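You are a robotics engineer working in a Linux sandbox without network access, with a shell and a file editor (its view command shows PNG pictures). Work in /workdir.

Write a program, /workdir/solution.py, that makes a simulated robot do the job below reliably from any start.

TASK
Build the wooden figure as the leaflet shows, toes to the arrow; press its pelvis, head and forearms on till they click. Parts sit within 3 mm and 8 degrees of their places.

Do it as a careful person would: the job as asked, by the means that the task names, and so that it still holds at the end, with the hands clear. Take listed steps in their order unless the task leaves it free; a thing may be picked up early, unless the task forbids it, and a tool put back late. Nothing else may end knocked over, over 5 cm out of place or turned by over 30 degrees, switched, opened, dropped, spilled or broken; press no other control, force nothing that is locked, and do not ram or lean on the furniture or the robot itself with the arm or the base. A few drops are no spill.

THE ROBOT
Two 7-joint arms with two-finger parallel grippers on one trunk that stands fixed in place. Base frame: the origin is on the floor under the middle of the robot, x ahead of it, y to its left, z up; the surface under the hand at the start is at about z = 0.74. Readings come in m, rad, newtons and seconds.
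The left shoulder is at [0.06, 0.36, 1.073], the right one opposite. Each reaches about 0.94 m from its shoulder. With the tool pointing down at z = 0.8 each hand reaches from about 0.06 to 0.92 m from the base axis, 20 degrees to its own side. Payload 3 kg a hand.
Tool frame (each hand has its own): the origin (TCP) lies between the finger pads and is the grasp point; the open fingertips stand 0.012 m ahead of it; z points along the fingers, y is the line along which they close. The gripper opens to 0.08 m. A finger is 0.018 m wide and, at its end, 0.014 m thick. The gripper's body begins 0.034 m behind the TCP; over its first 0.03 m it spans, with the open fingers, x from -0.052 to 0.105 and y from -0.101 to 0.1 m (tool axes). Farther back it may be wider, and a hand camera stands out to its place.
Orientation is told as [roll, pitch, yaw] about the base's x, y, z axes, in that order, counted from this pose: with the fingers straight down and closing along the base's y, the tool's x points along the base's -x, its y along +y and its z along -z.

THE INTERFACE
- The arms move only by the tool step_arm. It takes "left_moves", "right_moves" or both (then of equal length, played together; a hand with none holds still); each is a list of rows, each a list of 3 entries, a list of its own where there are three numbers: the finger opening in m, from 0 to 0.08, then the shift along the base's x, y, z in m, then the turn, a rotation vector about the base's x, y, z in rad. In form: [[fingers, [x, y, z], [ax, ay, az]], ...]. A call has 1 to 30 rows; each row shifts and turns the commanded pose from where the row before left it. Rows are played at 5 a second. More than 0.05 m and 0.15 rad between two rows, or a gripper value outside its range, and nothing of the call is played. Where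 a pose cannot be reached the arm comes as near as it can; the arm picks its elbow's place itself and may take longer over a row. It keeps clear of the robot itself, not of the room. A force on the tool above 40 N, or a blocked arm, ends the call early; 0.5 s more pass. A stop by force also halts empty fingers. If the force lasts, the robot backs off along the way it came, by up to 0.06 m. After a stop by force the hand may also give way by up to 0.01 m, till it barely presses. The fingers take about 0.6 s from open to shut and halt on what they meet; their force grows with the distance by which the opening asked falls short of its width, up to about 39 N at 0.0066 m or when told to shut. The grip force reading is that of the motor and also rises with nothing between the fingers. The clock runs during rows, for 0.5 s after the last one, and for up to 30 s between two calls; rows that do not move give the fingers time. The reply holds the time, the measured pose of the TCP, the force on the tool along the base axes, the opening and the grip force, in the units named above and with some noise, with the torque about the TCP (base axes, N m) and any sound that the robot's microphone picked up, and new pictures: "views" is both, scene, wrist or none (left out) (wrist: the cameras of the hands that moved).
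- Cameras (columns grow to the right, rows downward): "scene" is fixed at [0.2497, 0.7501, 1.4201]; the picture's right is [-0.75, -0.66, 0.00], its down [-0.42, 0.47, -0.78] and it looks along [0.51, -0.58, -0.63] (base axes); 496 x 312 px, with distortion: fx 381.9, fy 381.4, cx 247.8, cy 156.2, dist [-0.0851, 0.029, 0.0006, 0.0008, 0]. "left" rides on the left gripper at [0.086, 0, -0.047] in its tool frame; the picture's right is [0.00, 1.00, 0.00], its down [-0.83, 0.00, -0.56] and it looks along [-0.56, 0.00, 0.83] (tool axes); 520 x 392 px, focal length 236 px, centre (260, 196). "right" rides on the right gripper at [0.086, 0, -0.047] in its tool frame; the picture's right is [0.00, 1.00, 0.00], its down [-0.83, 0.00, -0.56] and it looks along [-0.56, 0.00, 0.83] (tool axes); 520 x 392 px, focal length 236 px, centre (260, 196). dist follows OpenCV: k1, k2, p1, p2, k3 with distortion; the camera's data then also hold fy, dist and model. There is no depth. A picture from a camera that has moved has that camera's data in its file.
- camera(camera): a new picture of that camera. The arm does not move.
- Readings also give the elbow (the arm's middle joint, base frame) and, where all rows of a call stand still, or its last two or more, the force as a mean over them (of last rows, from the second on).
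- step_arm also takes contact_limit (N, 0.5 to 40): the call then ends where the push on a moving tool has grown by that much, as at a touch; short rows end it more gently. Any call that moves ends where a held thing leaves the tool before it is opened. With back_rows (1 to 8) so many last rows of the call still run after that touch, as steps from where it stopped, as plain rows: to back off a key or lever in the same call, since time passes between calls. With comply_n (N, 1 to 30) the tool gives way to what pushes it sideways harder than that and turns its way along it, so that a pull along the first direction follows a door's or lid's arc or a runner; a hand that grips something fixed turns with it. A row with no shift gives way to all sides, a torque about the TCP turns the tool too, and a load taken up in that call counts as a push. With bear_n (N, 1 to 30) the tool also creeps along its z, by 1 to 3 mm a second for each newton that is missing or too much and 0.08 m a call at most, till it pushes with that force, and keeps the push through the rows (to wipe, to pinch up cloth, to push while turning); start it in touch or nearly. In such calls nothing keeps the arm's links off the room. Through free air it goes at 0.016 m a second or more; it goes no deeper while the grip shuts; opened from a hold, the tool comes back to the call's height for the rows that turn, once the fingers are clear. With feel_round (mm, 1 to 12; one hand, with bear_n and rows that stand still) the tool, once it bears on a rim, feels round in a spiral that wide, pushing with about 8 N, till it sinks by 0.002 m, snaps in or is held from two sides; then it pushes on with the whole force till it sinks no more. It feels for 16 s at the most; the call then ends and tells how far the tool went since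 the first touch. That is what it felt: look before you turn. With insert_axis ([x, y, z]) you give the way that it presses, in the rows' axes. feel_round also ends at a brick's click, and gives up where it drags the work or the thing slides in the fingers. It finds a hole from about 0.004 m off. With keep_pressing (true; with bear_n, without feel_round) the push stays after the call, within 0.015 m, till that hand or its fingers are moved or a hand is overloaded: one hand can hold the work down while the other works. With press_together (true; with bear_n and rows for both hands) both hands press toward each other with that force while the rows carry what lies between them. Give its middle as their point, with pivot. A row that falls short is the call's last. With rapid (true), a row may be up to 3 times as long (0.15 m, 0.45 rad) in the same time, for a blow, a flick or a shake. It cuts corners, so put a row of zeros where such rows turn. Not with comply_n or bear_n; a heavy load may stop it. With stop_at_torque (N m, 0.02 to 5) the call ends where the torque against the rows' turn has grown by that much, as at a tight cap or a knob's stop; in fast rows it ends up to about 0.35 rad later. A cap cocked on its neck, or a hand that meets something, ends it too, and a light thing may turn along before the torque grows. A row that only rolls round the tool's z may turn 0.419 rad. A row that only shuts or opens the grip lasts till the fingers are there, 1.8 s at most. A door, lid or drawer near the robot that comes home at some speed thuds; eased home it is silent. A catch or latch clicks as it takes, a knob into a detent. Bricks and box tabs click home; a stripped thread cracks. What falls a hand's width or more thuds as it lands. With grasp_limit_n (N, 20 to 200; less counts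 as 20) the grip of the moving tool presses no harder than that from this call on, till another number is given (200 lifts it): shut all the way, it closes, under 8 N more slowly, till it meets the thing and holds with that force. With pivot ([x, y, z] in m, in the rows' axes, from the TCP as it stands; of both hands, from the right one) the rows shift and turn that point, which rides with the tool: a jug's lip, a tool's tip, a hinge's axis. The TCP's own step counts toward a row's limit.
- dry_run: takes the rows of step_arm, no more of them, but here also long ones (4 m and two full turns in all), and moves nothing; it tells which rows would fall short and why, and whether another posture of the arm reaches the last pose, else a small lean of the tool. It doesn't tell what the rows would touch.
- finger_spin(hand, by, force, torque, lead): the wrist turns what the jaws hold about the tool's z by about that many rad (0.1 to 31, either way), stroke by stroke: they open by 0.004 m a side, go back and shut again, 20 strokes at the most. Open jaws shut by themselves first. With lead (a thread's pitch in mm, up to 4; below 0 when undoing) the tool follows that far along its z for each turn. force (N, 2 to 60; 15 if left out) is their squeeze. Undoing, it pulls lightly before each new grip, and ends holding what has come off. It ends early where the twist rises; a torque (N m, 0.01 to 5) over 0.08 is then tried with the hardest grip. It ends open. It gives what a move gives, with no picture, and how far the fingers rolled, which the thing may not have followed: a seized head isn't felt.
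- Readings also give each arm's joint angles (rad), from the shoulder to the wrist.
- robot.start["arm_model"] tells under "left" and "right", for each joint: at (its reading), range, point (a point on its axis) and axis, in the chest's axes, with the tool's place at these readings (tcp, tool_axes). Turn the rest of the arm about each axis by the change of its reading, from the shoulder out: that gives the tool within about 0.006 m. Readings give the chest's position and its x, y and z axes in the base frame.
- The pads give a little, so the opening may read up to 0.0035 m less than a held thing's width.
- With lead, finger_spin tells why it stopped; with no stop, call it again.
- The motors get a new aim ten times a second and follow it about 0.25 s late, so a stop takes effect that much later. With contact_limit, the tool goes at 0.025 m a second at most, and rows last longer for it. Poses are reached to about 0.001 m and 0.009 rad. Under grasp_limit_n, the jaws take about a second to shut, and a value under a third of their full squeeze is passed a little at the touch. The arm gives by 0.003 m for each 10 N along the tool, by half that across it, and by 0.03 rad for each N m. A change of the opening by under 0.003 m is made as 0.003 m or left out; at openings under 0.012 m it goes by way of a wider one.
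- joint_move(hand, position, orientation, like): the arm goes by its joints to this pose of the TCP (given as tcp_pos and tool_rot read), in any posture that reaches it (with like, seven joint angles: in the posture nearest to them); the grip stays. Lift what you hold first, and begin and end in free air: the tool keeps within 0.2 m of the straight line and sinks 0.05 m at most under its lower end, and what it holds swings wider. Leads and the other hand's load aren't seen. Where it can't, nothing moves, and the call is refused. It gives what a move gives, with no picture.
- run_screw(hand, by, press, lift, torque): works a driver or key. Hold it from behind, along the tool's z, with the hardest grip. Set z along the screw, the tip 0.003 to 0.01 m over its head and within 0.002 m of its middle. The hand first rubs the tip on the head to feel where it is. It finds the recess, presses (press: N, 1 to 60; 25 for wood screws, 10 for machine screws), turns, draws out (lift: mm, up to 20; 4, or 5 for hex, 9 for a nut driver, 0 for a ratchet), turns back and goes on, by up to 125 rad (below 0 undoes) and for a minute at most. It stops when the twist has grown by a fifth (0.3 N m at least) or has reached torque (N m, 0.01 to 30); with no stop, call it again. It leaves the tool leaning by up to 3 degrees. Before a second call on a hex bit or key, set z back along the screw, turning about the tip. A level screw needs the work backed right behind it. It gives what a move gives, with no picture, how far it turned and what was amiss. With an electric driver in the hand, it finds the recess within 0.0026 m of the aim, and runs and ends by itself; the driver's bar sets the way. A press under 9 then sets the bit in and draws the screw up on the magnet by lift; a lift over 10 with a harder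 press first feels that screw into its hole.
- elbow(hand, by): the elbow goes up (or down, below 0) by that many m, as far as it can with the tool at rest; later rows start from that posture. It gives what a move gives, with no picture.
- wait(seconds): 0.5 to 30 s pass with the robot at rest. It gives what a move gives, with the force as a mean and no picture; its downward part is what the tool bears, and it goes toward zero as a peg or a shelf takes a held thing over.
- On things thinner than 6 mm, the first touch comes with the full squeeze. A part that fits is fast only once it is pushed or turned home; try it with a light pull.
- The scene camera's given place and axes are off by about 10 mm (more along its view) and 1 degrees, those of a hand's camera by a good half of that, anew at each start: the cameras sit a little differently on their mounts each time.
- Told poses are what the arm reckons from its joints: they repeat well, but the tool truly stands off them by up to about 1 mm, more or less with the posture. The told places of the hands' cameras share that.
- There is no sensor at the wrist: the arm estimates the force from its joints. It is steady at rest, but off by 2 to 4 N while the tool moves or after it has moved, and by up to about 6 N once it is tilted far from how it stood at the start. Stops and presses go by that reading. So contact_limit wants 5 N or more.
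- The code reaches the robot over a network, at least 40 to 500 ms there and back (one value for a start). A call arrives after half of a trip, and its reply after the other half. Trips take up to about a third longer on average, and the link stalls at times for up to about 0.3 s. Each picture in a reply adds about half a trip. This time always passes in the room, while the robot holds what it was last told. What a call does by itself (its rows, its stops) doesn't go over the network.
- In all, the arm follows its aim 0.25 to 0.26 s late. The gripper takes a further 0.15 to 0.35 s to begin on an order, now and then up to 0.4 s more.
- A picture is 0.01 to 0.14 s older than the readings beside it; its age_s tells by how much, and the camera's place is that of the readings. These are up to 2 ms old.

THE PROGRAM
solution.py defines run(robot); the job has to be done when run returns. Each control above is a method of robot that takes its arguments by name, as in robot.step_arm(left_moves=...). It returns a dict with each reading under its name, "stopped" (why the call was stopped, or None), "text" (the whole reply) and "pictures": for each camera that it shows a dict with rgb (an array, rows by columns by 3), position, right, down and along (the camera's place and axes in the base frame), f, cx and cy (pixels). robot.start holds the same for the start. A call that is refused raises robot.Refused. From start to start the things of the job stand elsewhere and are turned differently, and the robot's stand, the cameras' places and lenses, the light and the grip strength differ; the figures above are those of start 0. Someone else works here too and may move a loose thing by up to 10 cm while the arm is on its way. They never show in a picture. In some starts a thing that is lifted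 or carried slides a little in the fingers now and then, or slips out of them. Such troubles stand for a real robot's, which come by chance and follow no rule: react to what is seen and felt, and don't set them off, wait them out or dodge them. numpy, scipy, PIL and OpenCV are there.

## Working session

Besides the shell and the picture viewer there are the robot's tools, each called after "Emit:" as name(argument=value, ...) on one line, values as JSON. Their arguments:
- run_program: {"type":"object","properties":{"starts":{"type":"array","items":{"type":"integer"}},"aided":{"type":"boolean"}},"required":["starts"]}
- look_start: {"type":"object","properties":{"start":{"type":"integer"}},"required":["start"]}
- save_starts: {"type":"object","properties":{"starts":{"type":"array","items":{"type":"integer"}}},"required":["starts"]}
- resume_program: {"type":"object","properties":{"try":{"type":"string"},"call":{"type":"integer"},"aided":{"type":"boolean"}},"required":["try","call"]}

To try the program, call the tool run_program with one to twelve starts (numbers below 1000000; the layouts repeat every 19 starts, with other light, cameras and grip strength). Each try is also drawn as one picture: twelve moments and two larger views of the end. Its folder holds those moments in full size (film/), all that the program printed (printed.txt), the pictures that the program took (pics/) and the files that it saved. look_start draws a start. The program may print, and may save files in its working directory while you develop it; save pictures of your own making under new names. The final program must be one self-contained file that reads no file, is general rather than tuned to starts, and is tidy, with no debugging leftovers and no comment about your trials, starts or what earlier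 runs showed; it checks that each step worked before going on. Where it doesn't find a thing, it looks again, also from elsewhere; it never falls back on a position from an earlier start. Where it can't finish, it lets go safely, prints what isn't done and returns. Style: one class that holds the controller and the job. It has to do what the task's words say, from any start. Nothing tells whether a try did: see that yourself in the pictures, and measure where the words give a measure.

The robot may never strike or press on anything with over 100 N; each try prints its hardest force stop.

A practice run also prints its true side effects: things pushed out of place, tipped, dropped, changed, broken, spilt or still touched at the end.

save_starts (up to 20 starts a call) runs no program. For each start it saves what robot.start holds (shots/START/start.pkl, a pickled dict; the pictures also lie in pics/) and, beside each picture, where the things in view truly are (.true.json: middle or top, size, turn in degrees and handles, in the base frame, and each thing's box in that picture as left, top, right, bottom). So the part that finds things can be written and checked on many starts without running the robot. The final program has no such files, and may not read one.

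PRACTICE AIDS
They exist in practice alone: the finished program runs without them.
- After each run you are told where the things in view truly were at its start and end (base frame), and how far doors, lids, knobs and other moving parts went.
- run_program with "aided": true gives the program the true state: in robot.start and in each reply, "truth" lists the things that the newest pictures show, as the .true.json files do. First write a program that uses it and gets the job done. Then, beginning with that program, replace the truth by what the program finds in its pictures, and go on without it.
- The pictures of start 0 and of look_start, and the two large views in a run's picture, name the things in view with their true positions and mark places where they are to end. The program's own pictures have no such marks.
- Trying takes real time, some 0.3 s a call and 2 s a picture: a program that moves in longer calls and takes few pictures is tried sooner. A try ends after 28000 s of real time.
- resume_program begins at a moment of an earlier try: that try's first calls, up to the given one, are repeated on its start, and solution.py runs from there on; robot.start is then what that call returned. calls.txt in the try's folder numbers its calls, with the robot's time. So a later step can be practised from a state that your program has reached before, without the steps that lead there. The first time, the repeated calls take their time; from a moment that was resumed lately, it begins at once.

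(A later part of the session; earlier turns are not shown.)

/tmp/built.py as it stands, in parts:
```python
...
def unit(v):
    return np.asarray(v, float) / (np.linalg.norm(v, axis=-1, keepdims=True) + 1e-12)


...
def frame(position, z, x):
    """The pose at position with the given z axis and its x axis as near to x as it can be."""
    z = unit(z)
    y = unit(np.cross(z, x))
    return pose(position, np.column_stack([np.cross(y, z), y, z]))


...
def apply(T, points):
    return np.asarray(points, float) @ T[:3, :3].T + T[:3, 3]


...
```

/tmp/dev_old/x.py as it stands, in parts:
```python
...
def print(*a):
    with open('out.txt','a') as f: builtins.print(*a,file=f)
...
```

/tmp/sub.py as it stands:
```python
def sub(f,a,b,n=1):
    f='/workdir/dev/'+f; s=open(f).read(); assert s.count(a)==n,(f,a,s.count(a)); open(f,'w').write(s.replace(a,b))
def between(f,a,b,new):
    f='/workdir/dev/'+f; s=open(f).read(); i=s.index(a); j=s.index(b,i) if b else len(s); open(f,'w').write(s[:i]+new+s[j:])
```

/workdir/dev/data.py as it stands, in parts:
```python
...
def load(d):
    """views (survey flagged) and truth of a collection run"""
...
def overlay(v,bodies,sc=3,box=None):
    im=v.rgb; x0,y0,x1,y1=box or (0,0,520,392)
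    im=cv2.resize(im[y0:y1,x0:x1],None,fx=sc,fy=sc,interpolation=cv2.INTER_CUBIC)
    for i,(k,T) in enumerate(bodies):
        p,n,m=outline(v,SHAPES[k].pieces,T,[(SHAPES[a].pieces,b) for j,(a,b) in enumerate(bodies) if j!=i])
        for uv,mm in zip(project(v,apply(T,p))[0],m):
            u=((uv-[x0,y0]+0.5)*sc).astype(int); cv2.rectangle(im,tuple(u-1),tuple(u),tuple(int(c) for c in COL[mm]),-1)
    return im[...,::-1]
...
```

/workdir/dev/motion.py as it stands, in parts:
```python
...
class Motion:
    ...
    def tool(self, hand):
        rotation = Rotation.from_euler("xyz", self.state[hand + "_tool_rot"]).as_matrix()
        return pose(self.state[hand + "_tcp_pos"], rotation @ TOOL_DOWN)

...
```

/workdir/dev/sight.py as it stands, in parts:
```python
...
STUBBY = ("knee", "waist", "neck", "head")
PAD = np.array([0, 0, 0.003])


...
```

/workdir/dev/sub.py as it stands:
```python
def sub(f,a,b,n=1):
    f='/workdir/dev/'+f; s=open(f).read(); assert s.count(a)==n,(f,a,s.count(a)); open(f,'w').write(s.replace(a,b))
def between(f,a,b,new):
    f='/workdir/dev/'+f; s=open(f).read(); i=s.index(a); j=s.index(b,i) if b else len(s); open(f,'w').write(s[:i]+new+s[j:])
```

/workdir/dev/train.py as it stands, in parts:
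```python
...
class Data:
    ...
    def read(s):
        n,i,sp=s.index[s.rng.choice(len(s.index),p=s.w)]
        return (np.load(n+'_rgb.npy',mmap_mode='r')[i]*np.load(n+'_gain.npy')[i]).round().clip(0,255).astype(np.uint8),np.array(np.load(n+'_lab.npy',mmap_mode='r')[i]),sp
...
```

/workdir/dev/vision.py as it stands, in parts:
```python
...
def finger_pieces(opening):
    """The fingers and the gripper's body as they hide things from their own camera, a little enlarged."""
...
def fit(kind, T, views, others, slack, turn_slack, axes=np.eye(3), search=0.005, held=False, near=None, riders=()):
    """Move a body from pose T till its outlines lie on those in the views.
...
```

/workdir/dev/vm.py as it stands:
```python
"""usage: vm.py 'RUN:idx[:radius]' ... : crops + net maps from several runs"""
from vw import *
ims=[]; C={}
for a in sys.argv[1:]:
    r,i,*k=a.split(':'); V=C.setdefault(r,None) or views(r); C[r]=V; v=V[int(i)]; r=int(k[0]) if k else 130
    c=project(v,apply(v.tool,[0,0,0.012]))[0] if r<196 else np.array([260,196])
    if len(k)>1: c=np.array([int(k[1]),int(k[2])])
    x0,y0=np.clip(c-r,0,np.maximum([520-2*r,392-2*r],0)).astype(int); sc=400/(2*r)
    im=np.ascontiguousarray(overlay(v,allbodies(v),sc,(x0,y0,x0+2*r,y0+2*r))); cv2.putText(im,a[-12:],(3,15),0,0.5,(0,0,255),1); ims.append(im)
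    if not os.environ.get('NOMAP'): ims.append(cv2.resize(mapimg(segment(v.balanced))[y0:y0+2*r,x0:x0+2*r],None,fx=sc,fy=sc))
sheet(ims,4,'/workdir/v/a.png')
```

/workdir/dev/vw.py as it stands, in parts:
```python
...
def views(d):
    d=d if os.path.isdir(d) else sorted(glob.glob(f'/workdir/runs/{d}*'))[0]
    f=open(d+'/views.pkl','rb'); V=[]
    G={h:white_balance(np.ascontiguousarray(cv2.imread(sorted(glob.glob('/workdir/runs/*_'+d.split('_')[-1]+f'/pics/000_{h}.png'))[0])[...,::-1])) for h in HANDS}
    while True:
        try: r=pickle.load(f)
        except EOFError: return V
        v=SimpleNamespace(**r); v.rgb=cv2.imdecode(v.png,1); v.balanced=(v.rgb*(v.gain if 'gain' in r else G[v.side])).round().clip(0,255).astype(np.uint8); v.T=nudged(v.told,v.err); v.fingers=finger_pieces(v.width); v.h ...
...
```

View /workdir/v/a.png

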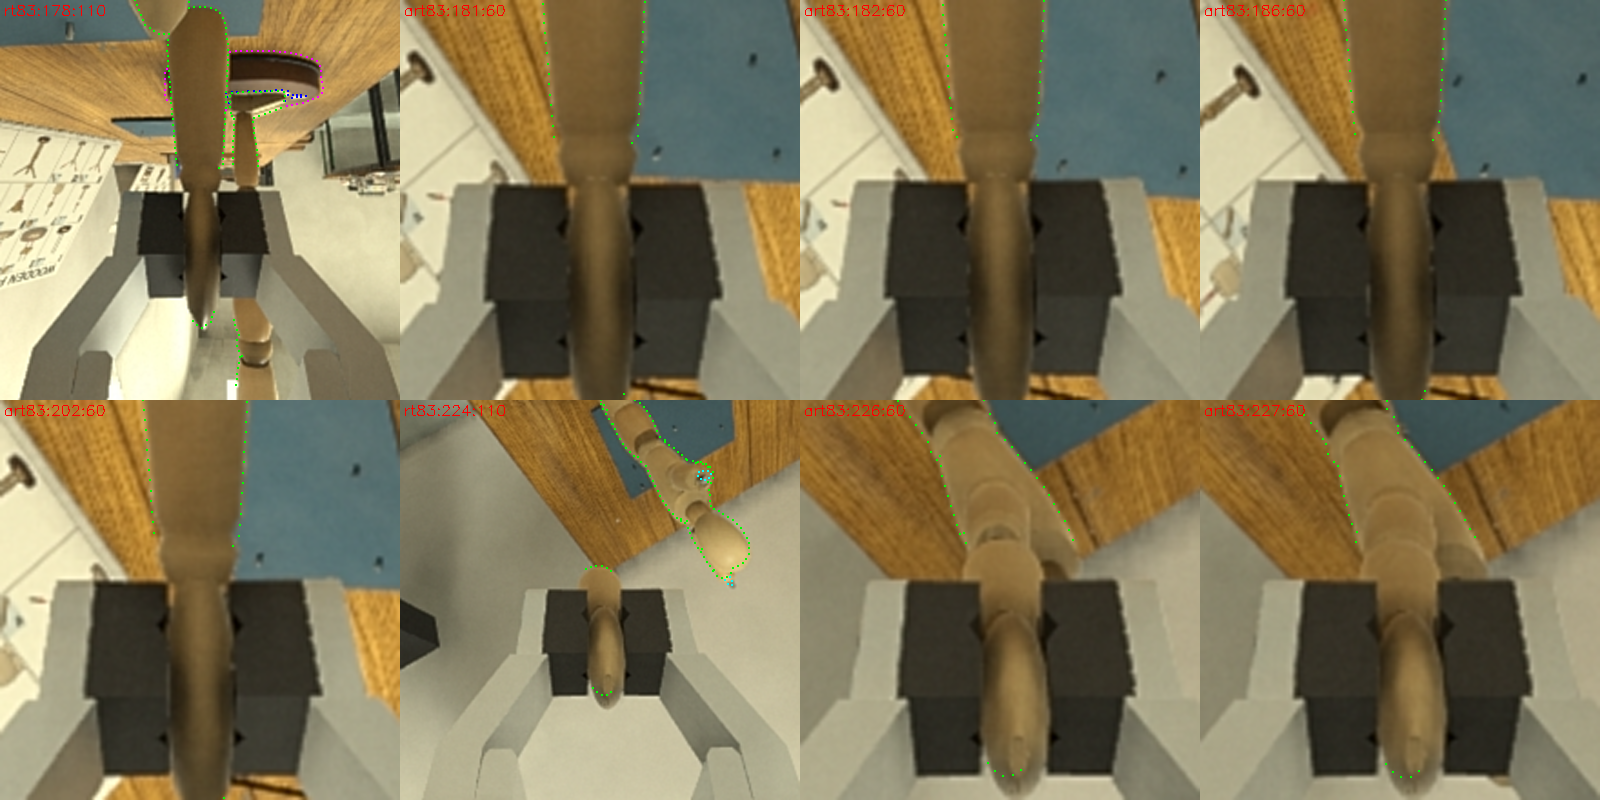

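```bash
cd /workdir/dev; export OPENBLAS_NUM_THREADS=1; R=032_start83; NOMAP=1 python3 vm.py $R:179:110:260:100 $R:180:110:260:100 $R:181:70:260:60 $R:182:70:260:60 $R:186:70:260:60 $R:194:70:260:60 $R:198:70:260:60 $R:202:70:260:60
```

```text
(no output)
```

View /workdir/v/a.png

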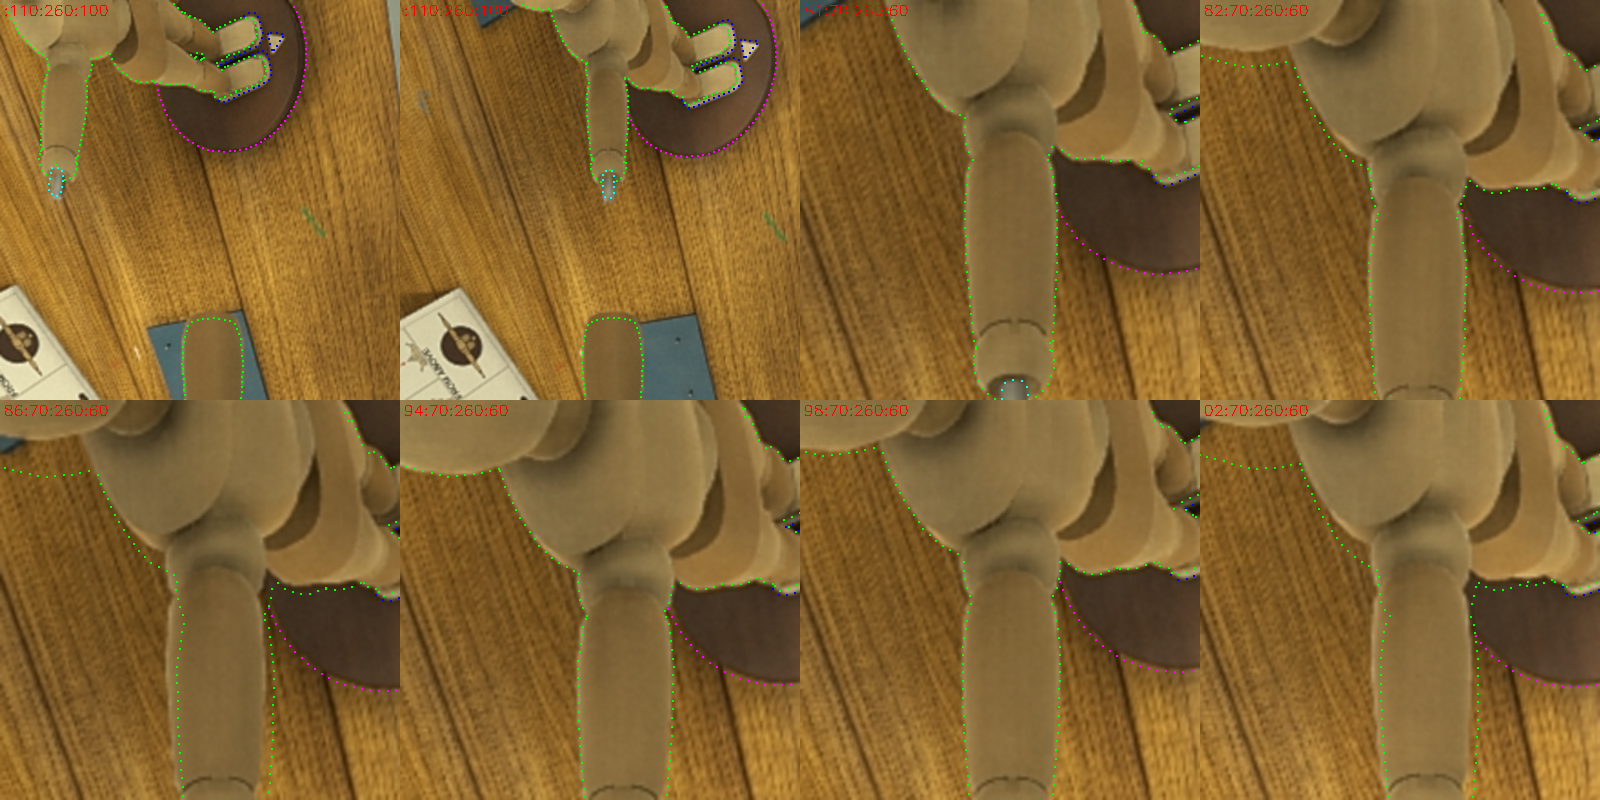

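```bash
cd /workdir/dev; export OPENBLAS_NUM_THREADS=1; R=032_start83; NOMAP=1 python3 vm.py $R:178:35:260:180 $R:181:35:260:160 $R:182:35:260:160 $R:186:35:260:160 $R:190:35:260:160 $R:194:35:260:160 $R:198:35:260:160 $R:202:35:260:160; python3 - <<'EOF'
from vw import *
np.set_printoptions(precision=2,suppress=True,linewidth=200)
V=views('032_start83')
for i in (177,178,179,181,182,186,194,202):
    v=V[i]
    fa=[t for t in v.truth if t['name']=='figure forearm']
    if v.held:
        T=v.tool@v.held[1]; c=apply(T,[0,0,0.0354])
        print(i,np.round(v.held[1][:3,3]*1000,1),np.round(v.held[1][:3,2],3),'tilt',np.degrees(np.arccos(T[2,2])).round(1),[(np.round((c-t['centre'])*1000,1),t['tilt']) for t in fa if np.linalg.norm(c-t['centre'])<0.03])
EOF
```

```text
178 [34.3 -0.4 43.4] [-0.61 -0.   -0.79] tilt 0.1 [(array([ 0.4, -0.1,  1.2]), 0)]
179 [34.4 -0.7 43.6] [-0.62 -0.   -0.79] tilt 49.7 []
181 [34.5 -1.  43.5] [-0.62 -0.   -0.78] tilt 50.4 [(array([1.2, 1.4, 0.6]), 52)]
182 [34.6 -0.9 43.5] [-0.62 -0.   -0.78] tilt 50.3 []
186 [34.9 -0.9 43.3] [-0.63 -0.   -0.78] tilt 50.5 []
194 [35.5 -0.8 42.4] [-0.64 -0.   -0.77] tilt 50.8 []
202 [36.1 -0.9 41.5] [-0.66 -0.01 -0.75] tilt 51.5 []
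```

View /workdir/v/a.png

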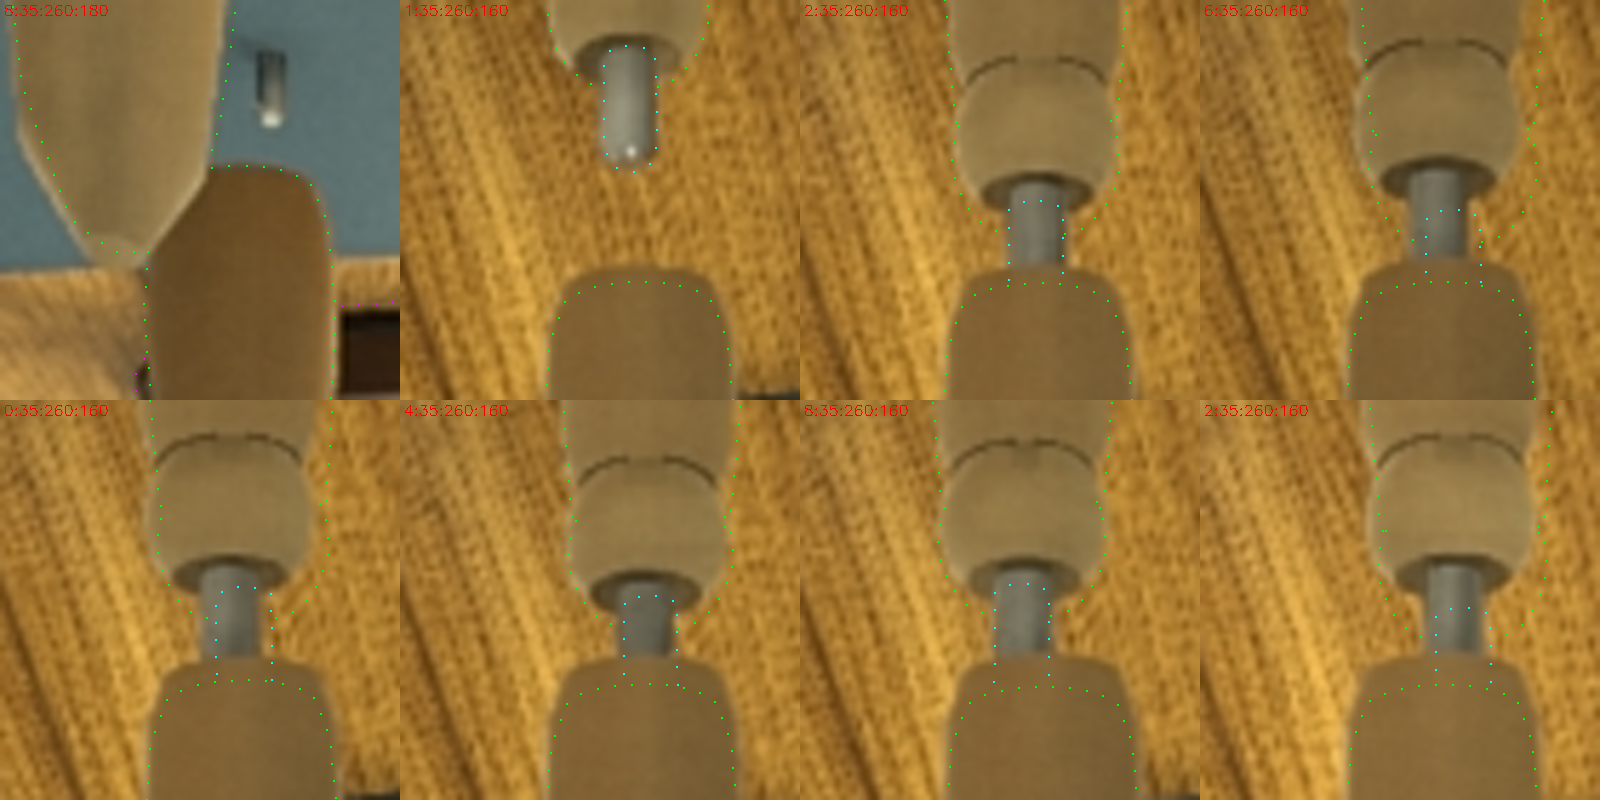

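```bash
cd /workdir/dev; export OPENBLAS_NUM_THREADS=1; cat st.py; python3 st.py '0[23][2567]_*' | tail -30; cat vision.py
```

```text
"""st.py RUNGLOB: threading tries per kind"""
import glob,re,sys,collections
R=collections.defaultdict(list)
for d in sorted(sum((glob.glob('/workdir/runs/'+g) for g in sys.argv[1:]),[])):
    kind=None; seq=[]; prev=''
    def flush():
        if seq: R[kind].append((d[-2:],seq[:]))
        seq.clear()
    for l in open(d+'/out.txt'):
        m=re.match(r'c\d+ grip (.*?) (left|right) at',l)
        if m or l.startswith('=='): flush(); kind=m and m.group(1) or kind; n=0
        m=re.search(r'v(\d+) c(\d+) over seat \[(.*?)\] pin(\d+)',l)
        if m:
            x,y,z=map(float,m.group(3).split()); 
            if seq and seq[-1][0]==m.group(1): seq[-1]=(m.group(1),z-int(m.group(4)),x,y)
            else: seq.append((m.group(1),z-int(m.group(4)),x,y))
    flush()
for k,L in R.items():
    bad=[(r,[round(s[1],1) for s in q[1::2]]) for r,q in L if len(q)>2]
    print(k,len(L),'retried',len(bad),*[f'{r}:{q}' for r,q in bad])
from motion import *
import cv2
from scipy.optimize import least_squares

FINGER = 6
TABLE_HUE = np.array([1.39, 1.0, 0.505])


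def told_camera(picture):
    axes = np.column_stack([picture["right"], picture["down"], picture["along"]])
    return pose(picture["position"], Rotation.from_matrix(axes).as_matrix())


def nudged(T, change):
    """A pose shifted and turned in its own axes."""
    return T @ pose(change[:3], Rotation.from_rotvec(change[3:6]).as_matrix())


def project(view, points):
    """Pixel places and depths of points."""
    local = (points - view.T[:3, 3]) @ view.T[:3, :3]
    return local[..., :2] / np.maximum(local[..., 2:], 0.005) * view.f + view.centre, local[..., 2]


def rays_of(view, pixels):
    return np.column_stack([(pixels - view.centre) / view.f, np.ones(len(pixels))]) @ view.T[:3, :3].T


def on_level(view, pixels, z):
    rays = rays_of(view, pixels)
    return view.T[:3, 3] + rays * ((z - view.T[2, 3]) / rays[:, 2:])


def sample(image, pixels):
    pixels = pixels.astype(np.float32)
    return cv2.remap(image, pixels[..., 0], pixels[..., 1], cv2.INTER_LINEAR)


def in_picture(view, pixels, border=2):
    return ((pixels > border) & (pixels < 2 * view.centre - border)).all(-1)


def colours(rgb):
    """Masks of the table's wood, the boards' blue and pale paper or wall."""
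    red, green, blue = np.moveaxis(cv2.GaussianBlur(rgb.astype(np.float32), (0, 0), 1.2) + 1, 2, 0)
    table = (blue < 0.55 * red) & (green > 0.5 * red) & (green < 0.95 * red) & (red > 25)
    board = (red < 0.85 * blue) & (blue > 25)
    return table, board, ~table & ~board & (green > 55) & (blue > 0.7 * red)


def white_balance(rgb):
    """Gains for red, green and blue that give the table in a picture its usual hue."""
    table = cv2.blur(rgb.astype(np.float32), (3, 3))[colours(rgb)[0]] + 1
    if len(table) < 5000:
        return np.ones(3)
    gains = TABLE_HUE / np.median(table / table[:, 1:2], 0)
    return gains / gains.prod() ** (1 / 3)


def table_matches(views, search):
    """Pixel pairs of the same spots of table grain in pairs of views."""
    cell, half = 0.001, 18
    middle = np.median([on_level(view, view.centre[None], TABLE)[0] for view in views], 0)
    steps = np.arange(-300, 300) * cell
    grid = block(middle[0] + steps, middle[1] + steps, [TABLE]).reshape(600, 600, 3)
    grains, masks, matches = [], [], []
    for view in views:
        pixels, depth = project(view, grid)
        grain = sample(np.log(view.rgb[..., :2].mean(2, dtype=np.float32) + 10), pixels)
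        mask = sample(colours(view.rgb)[0].astype(np.uint8), pixels)
        mask *= (depth > 0) & (np.linalg.norm(grid - view.T[:3, 3], axis=2) < 0.52)
        grains.append((cv2.GaussianBlur(grain, (0, 0), 0.8) - cv2.GaussianBlur(grain, (0, 0), 4)) * cv2.erode(mask, np.ones((5, 5))))
        masks.append(mask.astype(np.float32))
    reach = half + search
    for i, j in itertools.combinations(range(len(views)), 2):
        shared, found = cv2.blur(masks[i] * masks[j], (2 * half + 1,) * 2) > 0.93, []
        for r, c in itertools.product(range(reach, 600 - reach, 30), repeat=2):
            if not shared[r, c]:
                continue
            score = cv2.matchTemplate(grains[j][r - reach:r + reach + 1, c - reach:c + reach + 1],
                                      grains[i][r - half:r + half + 1, c - half:c + half + 1], cv2.TM_CCOEFF_NORMED)
            _, best, _, (b, a) = cv2.minMaxLoc(score)
            if best < 0.5 or min(a, b) < 1 or max(a, b) >= 2 * search:
                continue
            s = score[a - 1:a + 2, b - 1:b + 2]
            mixed = (s[2, 2] + s[0, 0] - s[0, 2] - s[2, 0]) / 4
            curve = [[s[0, 1] + s[2, 1] - 2 * best, mixed], [mixed, s[1, 0] + s[1, 2] - 2 * best]]
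            if np.linalg.det(curve) > 1e-5:
                fine = np.linalg.solve(curve, [(s[0, 1] - s[2, 1]) / 2, (s[1, 0] - s[1, 2]) / 2])
                if abs(fine).max() <= 1:
                    found.append((grid[r, c], grid[r, c] + cell * np.append(fine + [a - search, b - search], 0)))
        if found:
            here, there = np.swapaxes(found, 0, 1)
            matches.append((views[i], project(views[i], here)[0], views[j], project(views[j], there)[0]))
    return matches


def calibrate(views):
    """The error of a hand camera's mount, from the table's grain in several views; and the misfit that is left."""
    error = np.zeros(7)

    def misfit(error):
        for view in views:
            view.T = nudged(view.told, error)
        level = TABLE + error[6]
        apart = [(on_level(a, here, level) - on_level(b, there, level))[:, :2].ravel() for a, here, b, there in matches]
        return 1000 * np.concatenate(apart + [np.full(30, 0.3 * error[6])])

    for search, scales in ((24, (5, 1.5, 0.5)), (6, (0.4,)), (3, (0.3,))):
        matches = table_matches(views, search)
        for scale in scales:
            error = least_squares(misfit, error, loss="cauchy", f_scale=scale, x_scale=0.001).x
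        left = misfit(error)[:-30]
    return error[:6], np.median(abs(left)) / 1000 if len(left) > 200 else np.inf


def finger_pieces(opening):
    """The fingers and the gripper's body as they hide things from their own camera, a little enlarged."""
    pieces = [convex(FINGER, block([-22, 22], [-100, 100], [-40, -33]))]
    for side, w in itertools.product((1, -1), [opening * 500]):
        pad = block([-10.5, 10.5], [side * (w - 1), side * (w + 15)], [-10, 13])
        stem = np.vstack([block([-10.5, 10.5], [side * (w + 4), side * (w + 16)], [-8]),
                          block([-13, 13], [side * (w + 10), side * (w + 30)], [-36])])
        pieces += [convex(FINGER, pad), convex(FINGER, stem)]
    return pieces


def clear_mask(view):
    """Where the fingers and their load leave the picture free."""
    clear = np.ones(view.rgb.shape[:2], np.uint8)
    for pieces, T in view.hand:
        for piece in pieces:
            cv2.fillConvexPoly(clear, cv2.convexHull(project(view, apply(T, piece.corners))[0].astype(np.int32)), 0)
    return clear


def cast(view, pixels, bodies):
    """The material met first at each pixel, the number of its body and its depth; bodies are (pieces, pose)."""
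    rays, eye = rays_of(view, pixels), view.T[:3, 3]
    nearest, material, owner = np.full(len(rays), np.inf), np.zeros(len(rays), int), np.full(len(rays), -1)
    axis = unit(rays.mean(0))
    spread = np.arccos((unit(rays) @ axis).min().clip(-1, 1))
    for number, (pieces, T) in enumerate(bodies):
        for piece in pieces:
            to_centre = apply(T, piece.centre) - eye
            distance = np.linalg.norm(to_centre)
            if np.arccos(np.clip(to_centre @ axis / distance, -1, 1)) < spread + np.arcsin(min(piece.radius / distance, 1)):
                depth = pierce(piece, T, eye, rays)
                first = depth < nearest
                nearest[first], material[first], owner[first] = depth[first], piece.material, number
    return material, owner, nearest


def outline(view, pieces, T, others):
    """Points (in the body's frame) on the visible outlines of a body, with their normals in the picture and materials."""
    points, normals, materials = [], [], []
    for piece in pieces:
        pixels, depth = project(view, apply(T, piece.corners))
        if depth.min() < 0.012:
            continue
        order = cv2.convexHull(pixels.astype(np.float32), returnPoints=False)[:, 0]
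        order = np.append(order, order[0])
        edges = np.diff(pixels[order], axis=0)
        run = np.append(0, np.cumsum(np.linalg.norm(edges, axis=1)))
        count = int(np.clip(run[-1] / (1.5 if piece.material == HOLE else 3), 8, 120))
        places = (np.arange(count) + 0.5) * run[-1] / count
        which = np.searchsorted(run, places) - 1
        share = ((places - run[which]) / (run[which + 1] - run[which]))[:, None]
        points.append(piece.corners[order[which]] * (1 - share) + piece.corners[order[which + 1]] * share)
        normals.append(unit(edges[which, ::-1] * [1, -1]))
        materials.append(np.full(count, piece.material))
    if not points:
        return np.zeros((0, 3)), np.zeros((0, 2)), np.zeros(0, int)
    points, normals, materials = np.vstack(points), np.vstack(normals), np.concatenate(materials)
    pixels = project(view, apply(T, points))[0]
    met, owner, _ = cast(view, np.vstack([pixels - 0.4 * normals, pixels + 1.5 * normals]),
                      [(pieces, T)] + view.hand + others)
    inside, outside = met.reshape(2, -1)
    keep = (inside == materials) & (owner[:len(points)] == 0) & (outside != materials) & (outside != FINGER)
    keep &= in_picture(view, pixels) & ~((materials == WOOD) & (outside == HOLE))
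    return points[keep], normals[keep], materials[keep]


def find_edges(view, pixels, normals, materials, reach):
    """How far along each normal its material ends in the picture, and how clearly."""
    offsets = np.arange(-np.ceil(reach) - 2, np.ceil(reach) + 2.1, 0.5)
    lines = pixels[:, None] + offsets[:, None] * normals[:, None]
    profile = np.zeros(lines.shape[:2], np.float32)
    for material in np.unique(materials):
        chosen = materials == material
        profile[chosen] = sample(view.maps[material], lines[chosen]) / 255
    fall, places = np.maximum(-np.diff(profile), 0), offsets[1:] - 0.25
    smooth = cv2.blur(fall, (5, 1))
    peak = places[(smooth * np.exp(-(places / reach) ** 2)).argmax(1)]
    fall = fall * (abs(places - peak[:, None]) < 2.1)
    clarity = fall.sum(1)
    return (fall * places).sum(1) / (clarity + 1e-6), clarity * (clarity > 0.2)


def wood_share(kind, T, views, others):
    """How wooden the views look where only this body would make them so; one half where they don't tell."""
    beliefs = [np.full(12, 0.5)]
    for view in views:
        pixels = project(view, apply(T, SHAPES[kind].skin))[0].clip(0, 2 * view.centre)
        pixels = block(*[np.arange(low, high + 1, 2.0) for low, high in zip(pixels.min(0), pixels.max(0))], [0])[:, :2]
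        before, _, behind = cast(view, pixels, view.hand + others)
        after, _, depth = cast(view, pixels, [(SHAPES[kind].pieces, T)])
        telling = (after == WOOD) & (before != WOOD) & (depth < behind) & in_picture(view, pixels)
        columns, rows = pixels[telling].round().astype(int).T
        beliefs.append((view.maps[WOOD, rows, columns] + GLARE * view.maps[PRINT, rows, columns]) / 255)
    return np.concatenate(beliefs).mean()


def fit(kind, T, views, others, slack, turn_slack, axes=np.eye(3), search=0.005, held=False, near=None, riders=()):
    """Move a body from pose T till its outlines lie on those in the views.

    slack and turn_slack tell how far it may be off along and about the given axes. A held body's pose is told
    in the tool's frame. With near, only the outline round that point of the body counts. Riders are bodies, with
    poses in its frame, that count as part of it. Gives the pose, the share of the outline that was found, and the
    outline's length.
    """
    pieces, start = SHAPES[kind].pieces + [moved(piece, at) for rider, at in riders for piece in rider], T
    middle = pieces[0].centre
    spread = np.concatenate([np.broadcast_to(slack, 3), np.broadcast_to(turn_slack, 3)])
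    both = np.kron(np.eye(2), axes)
    prior = both @ np.diag(spread ** -2.0) @ both.T
    share = count = 0
    for width in (search, search, max(0.5 * search, 0.0015), 0.0015, 0.001):
        seen, worth = [], []
        for view in views:
            carrier = view.tool if held else np.eye(4)
            points, normals, materials = outline(view, pieces, carrier @ T, others)
            if near is not None:
                nearby = np.linalg.norm(points - near, axis=1) < 0.045
                points, normals, materials = points[nearby], normals[nearby], materials[nearby]
            if len(points):
                pixels, depth = project(view, apply(carrier @ T, points))
                reach = np.clip(width * view.f / depth.mean(), 2.0, 25.0)
                offset, clarity = find_edges(view, pixels, normals, materials, reach)
                seen.append((view, carrier, points, normals, (pixels * normals).sum(1) + offset, clarity, reach))
                worth.append(np.where(materials == STEEL, 0.3 if held else 1.0, 1.0))
        if not seen:
            return T, 0.0, 0
        for _ in range(3):
            centre = apply(T, middle)
            strayed = np.concatenate([centre - apply(start, middle), gap(start, T)[1]])
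            H, g, found = prior.copy(), -prior @ strayed, []
            for view, carrier, points, normals, edge, clarity, reach in seen:
                placed = apply(T, points)
                pixels, depth = project(view, apply(carrier, placed))
                slope = np.column_stack([normals * view.f, -((pixels - view.centre) * normals).sum(1)]) / depth[:, None]
                slope = slope @ view.T[:3, :3].T @ carrier[:3, :3]
                J = np.hstack([slope, np.cross(placed - centre, slope)])
                error = edge - (pixels * normals).sum(1)
                weight = clarity ** 2 / (1 + (error / (0.45 * reach)) ** 2) / 1.2 ** 2
                H, g = H + J.T @ (J * weight[:, None]), g + J.T @ (weight * error)
                found.append((clarity > 0) & (abs(error) < 1.0 + 0.0005 * view.f / depth))
            change = np.linalg.solve(H, g)
            T = pose(centre + change[:3]) @ turn(change[3:], 1) @ pose(-centre) @ T
        found = np.concatenate(found)
        share, count = np.average(found, weights=np.concatenate(worth)), len(found)
    return T, share, countTraceback (most recent call last):
  File "/workdir/dev/st.py", line 9, in <module>
    for l in open(d+'/out.txt'):
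             ~~~~^^^^^^^^^^^^^^
FileNotFoundError: [Errno 2] No such file or directory: '/workdir/runs/022_start58/out.txt'
```

```bash
cd /workdir/dev; export OPENBLAS_NUM_THREADS=1; python3 st.py '025_*' '026_*' '027_*' '032_*' | cut -c1-400; cat gs4.py | head -40
```

```text
foot 39 retried 2 68:[-1.0, -39.7] 77:[-1.8, -4.4, -6.5]
shin 38 retried 1 74:[1.4, 1.5, 1.0, -6.8]
knee 39 retried 2 70:[-41.3, -35.2] 70:[1.8, -38.9]
thigh 39 retried 2 66:[3.6, 3.6, 3.8, -5.5] 71:[-73.6, -18.0]
pelvis 19 retried 5 66:[-2.2, -12.0] 74:[1.2, 6.1, 3.8, 3.6, 2.8, 2.9, 2.8, 2.3] 76:[-4.2, -5.7] 78:[-2.1, -2.7, -0.9, -0.7, -8.3] 79:[-2.7, -3.1, -1.2, -2.2, -7.3]
waist 18 retried 0
chest 18 retried 0
neck 19 retried 1 66:[-1.6, -20.4, -31.7]
head 18 retried 1 84:[-4.3, -4.6]
upper arm 36 retried 0
forearm 37 retried 4 72:[0.7, 1.5, 1.3, -1.3, 0.8, -6.5] 80:[-1.8, -6.2] 82:[-1.9, -1.8, 0.5, -7.3] 83:[-0.9, -1.6, -0.8, 1.0, 1.2, -1.1]
"""gs4.py KIND RUN... : replays measure_grip over logged holds; errors against truth in the views over the seat"""
from vw import *
from harness import NAMES as NM
from sight import *
MID={k:(lambda c:(c.min(0)+c.max(0))/2)(np.vstack([p.corners for p in s.pieces])) for k,s in SHAPES.items()}
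kind=sys.argv[1]; f=f'/tmp/holds_{kind}.pkl'
if len(sys.argv)>2:
    H=[]
    for r in sys.argv[2:]:
        V=views(r); cur=[]
        for i,v in enumerate(V+[SimpleNamespace(held=None)]):
            if v.held and v.held[0]==kind: v.i=i; v.run=r; cur.append(v)
            elif cur: H.append(cur[:16]); cur=[]
    for h in H: ready(h)
    pickle.dump(H,open(f,'wb')); sys.exit()
for h in pickle.load(open(f,'rb')):
    if len(h)<3 or h[-1].tool[2,3]<0.9: continue
    p=SimpleNamespace(kind=kind,grip=h[0].held[1],doubts=0,number=1); s=SimpleNamespace(held={'h':p},holds=lambda h:True,base=None); out=''
    for k,v in enumerate(h[1:]):
        v.hand=[(finger_pieces(v.width),v.tool)]; s.bodies=lambda *a:[(SHAPES[a].pieces,T) for a,T in v.bodies]
        Sight.measure_grip(s,'h',v,False); t=[t for t in v.truth if NM.get(t['name'])==kind]; W=v.tool@p.grip
        if t and W[2,2]>0.99 and k in(2,3,6,7,10,14):
            t=t[0]; e=1000*(apply(W,MID[kind])-t['centre']); out+=f" {v.i}:[{e[0]:.1f} {e[1]:.1f} {e[2]:.1f} y{(np.degrees(np.arctan2(W[1,0],W[0,0]))-t['yaw']+90)%180-90:.0f}]"
    print(h[0].run[-2:],out,flush=True)
```

```bash
cd /workdir/dev; export OPENBLAS_NUM_THREADS=1; cat vw.py | head -40; R=$(cd ../runs; ls -d 025_* 026_* 027_* 032_*); time python3 gs4.py forearm $R; ls -la /tmp/holds_forearm.pkl
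```

```text
"""usage: vw.py RUN 'indices' [size] : crops of logged views with overlays and net maps"""
from data import *
from show import sheet
from net import segment
def views(d):
    d=d if os.path.isdir(d) else sorted(glob.glob(f'/workdir/runs/{d}*'))[0]
    f=open(d+'/views.pkl','rb'); V=[]
    G={h:white_balance(np.ascontiguousarray(cv2.imread(sorted(glob.glob('/workdir/runs/*_'+d.split('_')[-1]+f'/pics/000_{h}.png'))[0])[...,::-1])) for h in HANDS}
    while True:
        try: r=pickle.load(f)
        except EOFError: return V
        v=SimpleNamespace(**r); v.rgb=cv2.imdecode(v.png,1); v.balanced=(v.rgb*(v.gain if 'gain' in r else G[v.side])).round().clip(0,255).astype(np.uint8); v.T=nudged(v.told,v.err); v.fingers=finger_pieces(v.width); v.hand=[(v.fingers,v.tool)]; V.append(v)
def ready(V):
    """as the program had them"""
    for v in V:
        v.rgb=v.balanced; v.maps=segment(v.rgb)
        if v.held: v.hand=v.hand[:1]+[(SHAPES[v.held[0]].pieces,v.tool@v.held[1])]
        v.clear=clear_mask(v)
    return V
def allbodies(v): return v.bodies+([(v.held[0],v.tool@v.held[1])] if v.held else [])
def mapimg(m): return np.dstack([m[STEEL]//2+m[DISC]//2,m[WOOD]-np.minimum(m[WOOD],m[HOLE])//1+0*m[0],np.maximum(m[HOLE],m[STEEL])])
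if __name__=='__main__':
    V=views(sys.argv[1]); ims=[]; r=int(sys.argv[3]) if len(sys.argv)>3 else 80; maps=len(sys.argv)>4
    for i in eval(sys.argv[2]):
        v=V[i]; c=project(v,apply(v.tool,[0,0,0.012]))[0] if r<196 else np.array([260,196])
        x0,y0=np.clip(c-r,0,np.maximum([520-2*r,392-2*r],0)).astype(int); box=(x0,y0,x0+2*r,y0+2*r); sc=400/(2*r)
        im=np.ascontiguousarray(overlay(v,allbodies(v),sc,box)); cv2.putText(im,str(i),(3,15),0,0.5,(0,0,255),1); ims.append(im)
        if maps: ims.append(cv2.resize(mapimg(segment(v.balanced))[y0:y0+2*r,x0:x0+2*r],None,fx=sc,fy=sc))
    sheet(ims,4,'/workdir/v/a.png')
-rw-r--r-- 1 agent agent 530816218 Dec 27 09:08 /tmp/holds_forearm.pkl
real	0m55.381s
user	0m51.126s
sys	0m3.636s
```

```bash
cd /workdir/dev; export OPENBLAS_NUM_THREADS=1; python3 - <<'EOF'
from sub import *
sub('vision.py','''    middle = pieces[0].centre
''','''    middle = apply(inv(T), PAD) if held else pieces[0].centre
''')
sub('vision.py','''FINGER = 6
''','''FINGER = 6
PAD = np.array([0, 0, 0.003])
''')
sub('sight.py','''PAD = np.array([0, 0, 0.003])
''','')
EOF
cat > fa.py <<'EOF'
from vw import *
from sight import *
import re
np.set_printoptions(precision=1,suppress=True,linewidth=220)
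piv=float(sys.argv[1])
for h in pickle.load(open('/tmp/holds_forearm.pkl','rb')):
    if len(h)<4 or h[-1].tool[2,3]<0.95: continue
    log=open(f'/workdir/runs/{h[0].run}/out.txt').read()
    seat={int(m.group(1)):m.group(2) for m in re.finditer(r'v(\d+) c\d+ over seat \[(.*?)\] pin10',log)}
    g=h[0].held[1]; out=''
    for v in h[:9]:
        v.hand=[(finger_pieces(v.width),v.tool)]; others=[(SHAPES[a].pieces,T) for a,T in v.bodies]
        down=unit(-v.tool[2,:3]*[1,0,1]); axes=frame([0,0,0],down,Y)[:3,:3]
        g,share,count=fit('forearm',g,[v],others,[0.0003,0.0001,0.0004],[0.01,piv,0.004],axes,0.003,held=True)
        L=v.held[1]; ax=L[:3,2]; perp=unit(np.cross(Y,ax)); d=1000*(g[:3,3]-L[:3,3])
        out+=f' {d@perp:+.1f}'+(f'({d@ax:+.1f},{float(seat[v.i].split()[2]):.0f})' if v.i in seat else '')
    print(h[0].run[-2:],h[0].i,f'ax{np.degrees(np.arctan2(-h[0].held[1][0,2],-h[0].held[1][2,2])):.0f} w{h[0].width*1000:.0f} n{count}',out,flush=True)
EOF
python3 fa.py 0.02
```

```text
66 321 ax-0 w8 n48  +0.0 +0.3 +0.2 +0.1(-0.1,14) +0.1(-0.1,4)
66 329 ax49 w8 n89  -0.2 -1.6 -2.3 -2.7(+0.3,14) -2.6(+0.1,3)
68 168 ax0 w8 n35  -0.0 -0.1 +0.1 +0.0(-0.0,14) +0.0(+0.1,3)
68 176 ax-49 w13 n18  -0.2 -0.2 -0.2 -0.3(+0.1,14) -0.3(-0.0,4)
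70 202 ax27 w8 n67  -0.3 -0.0 +0.1 +0.4(-0.1,13) +0.6(-0.1,4)
70 210 ax0 w8 n40  -0.1 -0.8 -0.9 -0.6(+0.0,13) -0.6(+0.0,3)
71 444 ax38 w8 n80  -0.1 -0.8 -1.3 -1.7(+0.1,13) -1.6(+0.1,4)
71 452 ax0 w7 n47  -0.1 -0.7 -0.6 -0.7(-0.1,14) -0.8(-0.2,4)
72 166 ax-50 w13 n16  -0.3 -0.3 -0.1 -0.1(+0.1,13) -0.1(+0.2,11) -0.1 +0.1 +0.1(+0.3,13) +0.1(+0.3,12)
72 194 ax0 w8 n33  -0.2 +0.0 +0.0 +0.1(-0.2,13) +0.1(-0.1,3)
73 166 ax-0 w8 n50  +0.2 -0.3 -0.3 -0.1(-0.1,13) -0.1(-0.1,4)
73 174 ax-62 w13 n10  -0.0 -0.1 -0.0 +0.0(-0.1,13) +0.1(-0.1,3)
75 201 ax-0 w7 n40  +0.2 +0.3 +0.2 +0.2(-0.1,14) +0.1(-0.1,3)
75 209 ax27 w8 n64  -0.3 -0.1 -0.3 -0.3(+0.1,13) -0.4(+0.0,3)
76 181 ax-48 w13 n14  +0.0 +0.2 +0.1 +0.2(-0.0,14) +0.2(-0.0,4)
76 189 ax-0 w8 n33  +0.1 -0.0 +0.0 +0.2(-0.0,13) +0.1(-0.0,3)
77 215 ax-48 w12 n8  -0.1 +0.0 +0.0 +0.1(+0.1,14) +0.1(+0.1,2)
77 223 ax-0 w8 n38  +0.1 +0.2 +0.2 +0.4(-0.2,13) +0.4(-0.1,3)
78 192 ax-27 w8 n13  -0.2 -0.0 -0.1 -0.1(-0.0,13) -0.1(-0.1,2)
78 200 ax15 w8 n55  -0.3 -0.2 -0.3 -0.3(+0.2,13) -0.4(+0.2,3)
79 210 ax15 w8 n53  +0.1 +0.5 +0.6 +0.7(-0.3,13) +1.0(-0.2,3)
79 218 ax-0 w8 n47  +0.0 +0.1 +0.1 +0.1(-0.1,14) +0.2(-0.1,2)
80 176 ax-0 w8 n48  +0.3 +0.1 +0.0 -0.0(-0.0,13) -0.0(-0.0,4)
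80 184 ax-49 w13 n25  -0.1 -0.2 -0.2 -0.2(-0.1,14) -0.2(-0.1,8) -0.2 -0.2 -0.2(-0.2,14) -0.2(-0.1,4)
74 182 ax0 w8 n39  -0.0 -0.3 -0.6 -0.6(+0.5,14) -0.5(+0.5,3)
74 190 ax-49 w12 n12  -0.0 -0.0 +0.0 -0.0(-0.0,14) -0.0(-0.0,2)
81 184 ax-38 w11 n5  -0.1 -0.1 -0.1 -0.1(+0.1,13) -0.1(+0.1,3)
81 192 ax-0 w8 n39  +0.1 -0.0 -0.0 -0.0(+0.0,13) -0.0(+0.0,3)
82 196 ax38 w8 n84  -0.2 -1.2 -2.0 -2.6(+0.2,13) -3.6(+0.2,8) -4.0 -4.5 -5.0(+0.3,13) -5.1(+0.5,8)
82 216 ax0 w8 n46  -0.0 +0.1 -0.0 +0.1(-0.0,13) -0.0(-0.1,3)
83 178 ax38 w8 n75  -0.1 -0.6 -1.2 -1.9(-0.1,13) -2.6(-0.1,9) -3.1 -3.6 -4.1(-0.3,13) -4.8(-0.2,8)
83 223 ax-37 w8 n4  -0.3 -0.4 -0.4 -0.4(+0.6,14) -0.4(+0.6,2)
83 233 ax-80 w12 n45  -0.2 -0.0 +0.2 +0.2(+3.2,14) +0.0(+2.9,3)
84 180 ax-49 w12 n15  -0.1 -0.1 -0.1 -0.1(-0.0,14) -0.1(-0.0,3)
84 188 ax0 w8 n24  -0.0 -0.1 -0.0 +0.0(-0.0,13) +0.0(-0.0,3)
85 164 ax-0 w8 n41  +0.1 +0.1 +0.0 -0.0(-0.1,14) -0.1(-0.0,2)
85 172 ax-48 w13 n25  -0.1 +0.1 +0.2 +0.1(-0.0,14) +0.1(-0.0,2)
```

```bash
cd /workdir/dev; export OPENBLAS_NUM_THREADS=1; python3 fa.py 0.06 | awk '$3!~/ax-?0$/ || NR%4==0' | cut -c1-140; grep -h "v33[23] c.*over seat" ../runs/025_start66/out.txt | cut -c1-100;  grep -h "v44[78] c.*over seat" ../runs/025_start71/out.txt | cut -c1-100; grep -h "v\(199\|2[01][0-9]\) c.*over seat" ../runs/032_start82/out.txt | cut -c1-100; grep -h "v1[678][0-9] c.*over seat.*pin10" ../runs/026_start72/out.txt | cut -c1-100
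```

```text
66 329 ax49 w8 n89  -0.2 -1.6 -2.3 -2.7(+0.3,14) -2.6(+0.1,3)
68 176 ax-49 w13 n18  -0.2 -0.2 -0.2 -0.3(+0.1,14) -0.3(-0.0,4)
70 202 ax27 w8 n67  -0.3 -0.0 +0.1 +0.4(-0.1,13) +0.6(-0.1,4)
71 444 ax38 w8 n80  -0.1 -0.8 -1.3 -1.7(+0.1,13) -1.6(+0.1,4)
71 452 ax0 w7 n47  -0.1 -0.7 -0.6 -0.7(-0.1,14) -0.8(-0.2,4)
72 166 ax-50 w13 n16  -0.3 -0.3 -0.1 -0.1(+0.1,13) -0.1(+0.2,11) -0.1 +0.0 +0.0(+0.2,13) +0.0(+0.2,12)
73 174 ax-62 w13 n10  -0.1 -0.1 +0.1 +0.1(+0.0,13) +0.1(+0.0,3)
75 209 ax27 w8 n64  -0.3 -0.1 -0.3 -0.3(+0.1,13) -0.5(+0.0,3)
76 181 ax-48 w13 n15  +0.0 +0.2 +0.1 +0.2(-0.0,14) +0.2(-0.0,4)
76 189 ax-0 w8 n33  +0.1 -0.0 +0.0 +0.2(+0.0,13) +0.2(-0.0,3)
77 215 ax-48 w12 n6  -0.1 -0.0 +0.0 +0.1(+0.2,14) +0.1(+0.2,2)
78 192 ax-27 w8 n13  -0.2 -0.0 -0.1 -0.1(-0.0,13) -0.1(-0.1,2)
78 200 ax15 w8 n55  -0.3 -0.2 -0.3 -0.3(+0.2,13) -0.4(+0.2,3)
79 210 ax15 w8 n53  +0.1 +0.5 +0.6 +0.7(-0.3,13) +1.0(-0.2,3)
80 184 ax-49 w13 n25  -0.1 -0.2 -0.2 -0.2(-0.1,14) -0.1(-0.1,8) -0.2 -0.2 -0.2(-0.2,14) -0.2(-0.1,4)
74 190 ax-49 w12 n12  -0.0 -0.0 +0.0 -0.0(-0.0,14) -0.0(-0.0,2)
81 184 ax-38 w11 n5  -0.1 -0.1 -0.1 -0.1(+0.1,13) -0.1(+0.1,3)
81 192 ax-0 w8 n39  +0.1 -0.0 -0.0 -0.0(-0.0,13) -0.0(+0.0,3)
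82 196 ax38 w8 n84  -0.2 -1.2 -2.0 -2.6(+0.2,13) -3.6(+0.2,8) -4.0 -4.5 -5.0(+0.3,13) -5.1(+0.5,8)
83 178 ax38 w8 n75  -0.1 -0.6 -1.2 -1.9(-0.1,13) -2.6(-0.1,9) -3.1 -3.6 -4.1(-0.3,13) -4.9(-0.2,8)
83 223 ax-37 w8 n5  -0.3 -0.4 -0.4 -0.4(+0.6,14) -0.4(+0.6,2)
83 233 ax-80 w12 n45  -0.2 +0.0 +0.2 +0.2(+3.3,14) +0.1(+3.0,3)
84 180 ax-49 w12 n15  -0.1 -0.1 -0.1 -0.1(-0.0,14) -0.1(-0.0,3)
85 164 ax-0 w8 n41  +0.1 +0.1 +0.0 -0.1(-0.0,14) -0.1(-0.0,2)
85 172 ax-48 w13 n26  -0.1 +0.1 +0.2 +0.1(-0.1,14) +0.1(-0.1,2)
   v332 c781 over seat [-0.2 -0.4 14. ] pin10 F[-2.1  0.6 -0.7]
   v333 c783 over seat [-1.5 -0.2  2.9] pin10 F[-1.   1.5 -0.1]
   v447 c1038 over seat [-0.5  0.6 13.1] pin10 F[-1.2 -1.   1.7]
   v448 c1040 over seat [0.3 0.6 3.5] pin10 F[0.2 0.7 1. ]
   v199 c487 over seat [-1.  -0.1 13.3] pin10 F[ 0.5  1.5 -0.3]
   v200 c489 over seat [0.6 0.8 8.1] pin10 F[0.3 6.6 2.2]
   v203 c494 over seat [-0.1 -0.4 13.3] pin10 F[1.4 1.  0.2]
   v204 c496 over seat [1.2 0.5 8.2] pin10 F[2.1 4.9 3.2]
   v207 c501 over seat [ 1.6 -0.2 12.8] pin10 F[ 1.1  1.8 -0.6]
   v208 c503 over seat [ 2.6  0.5 10.5] pin10 F[0.7 4.9 2.5]
   v211 c508 over seat [-0.9  0.4 12.9] pin10 F[2.2 2.4 0. ]
   v212 c510 over seat [-1.3  1.   2.7] pin10 F[ 2.2  1.9 -0.6]
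   v219 c526 over seat [ 0.3  0.5 13.2] pin10 F[ 0.8  2.2 -3.1]
   v169 c419 over seat [ 0.1 -0.4 13.2] pin10 F[2.5 1.4 0.7]
   v170 c421 over seat [ 1.2  1.2 10.7] pin10 F[1.4 3.  3.6]
   v173 c426 over seat [-0.2  0.4 13.4] pin10 F[0.2 2.  1.8]
   v174 c428 over seat [ 1.3  1.6 11.5] pin10 F[2.5 3.9 1.7]
   v177 c433 over seat [ 1.9  0.6 13.1] pin10 F[1.4 0.4 0.9]
   v178 c435 over seat [ 1.9  2.4 11.3] pin10 F[2.4 3.4 3.3]
   v181 c440 over seat [-1.   0.2 13.3] pin10 F[1.3 2.6 1.7]
   v182 c442 over seat [-1.4  2.3  8.7] pin10 F[0.2 4.4 5.2]
   v185 c447 over seat [-0.4  1.8 13.1] pin10 F[ 1.  -0.3 -0.2]
   v186 c449 over seat [ 0.7  3.  10.8] pin10 F[0.  2.  4.1]
   v189 c454 over seat [ 0.4 -1.1 14. ] pin10 F[1.9 1.3 1.4]
```

```bash
cd /workdir/dev; export OPENBLAS_NUM_THREADS=1; python3 - <<'EOF'
from vw import *
H=pickle.load(open('/tmp/holds_forearm.pkl','rb'))
ims=[]
for h in H:
    if (h[0].run[-2:],h[0].i) in (('83',178),('82',196),('66',329)):
        for k in (0,1,3,min(len(h)-1,12)):
            v=h[k]
            im=overlay(v,[('forearm',v.tool@h[0].held[1])],2.9,(236,150,284,392))
            im=np.ascontiguousarray(im); cv2.putText(im,f'{v.run[-2:]}:{v.i}',(3,15),0,0.5,(0,0,255),1); ims.append(im)
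cv2.imwrite('/workdir/v/a.png',np.hstack(ims))
EOF
```

```text
(no output)
```

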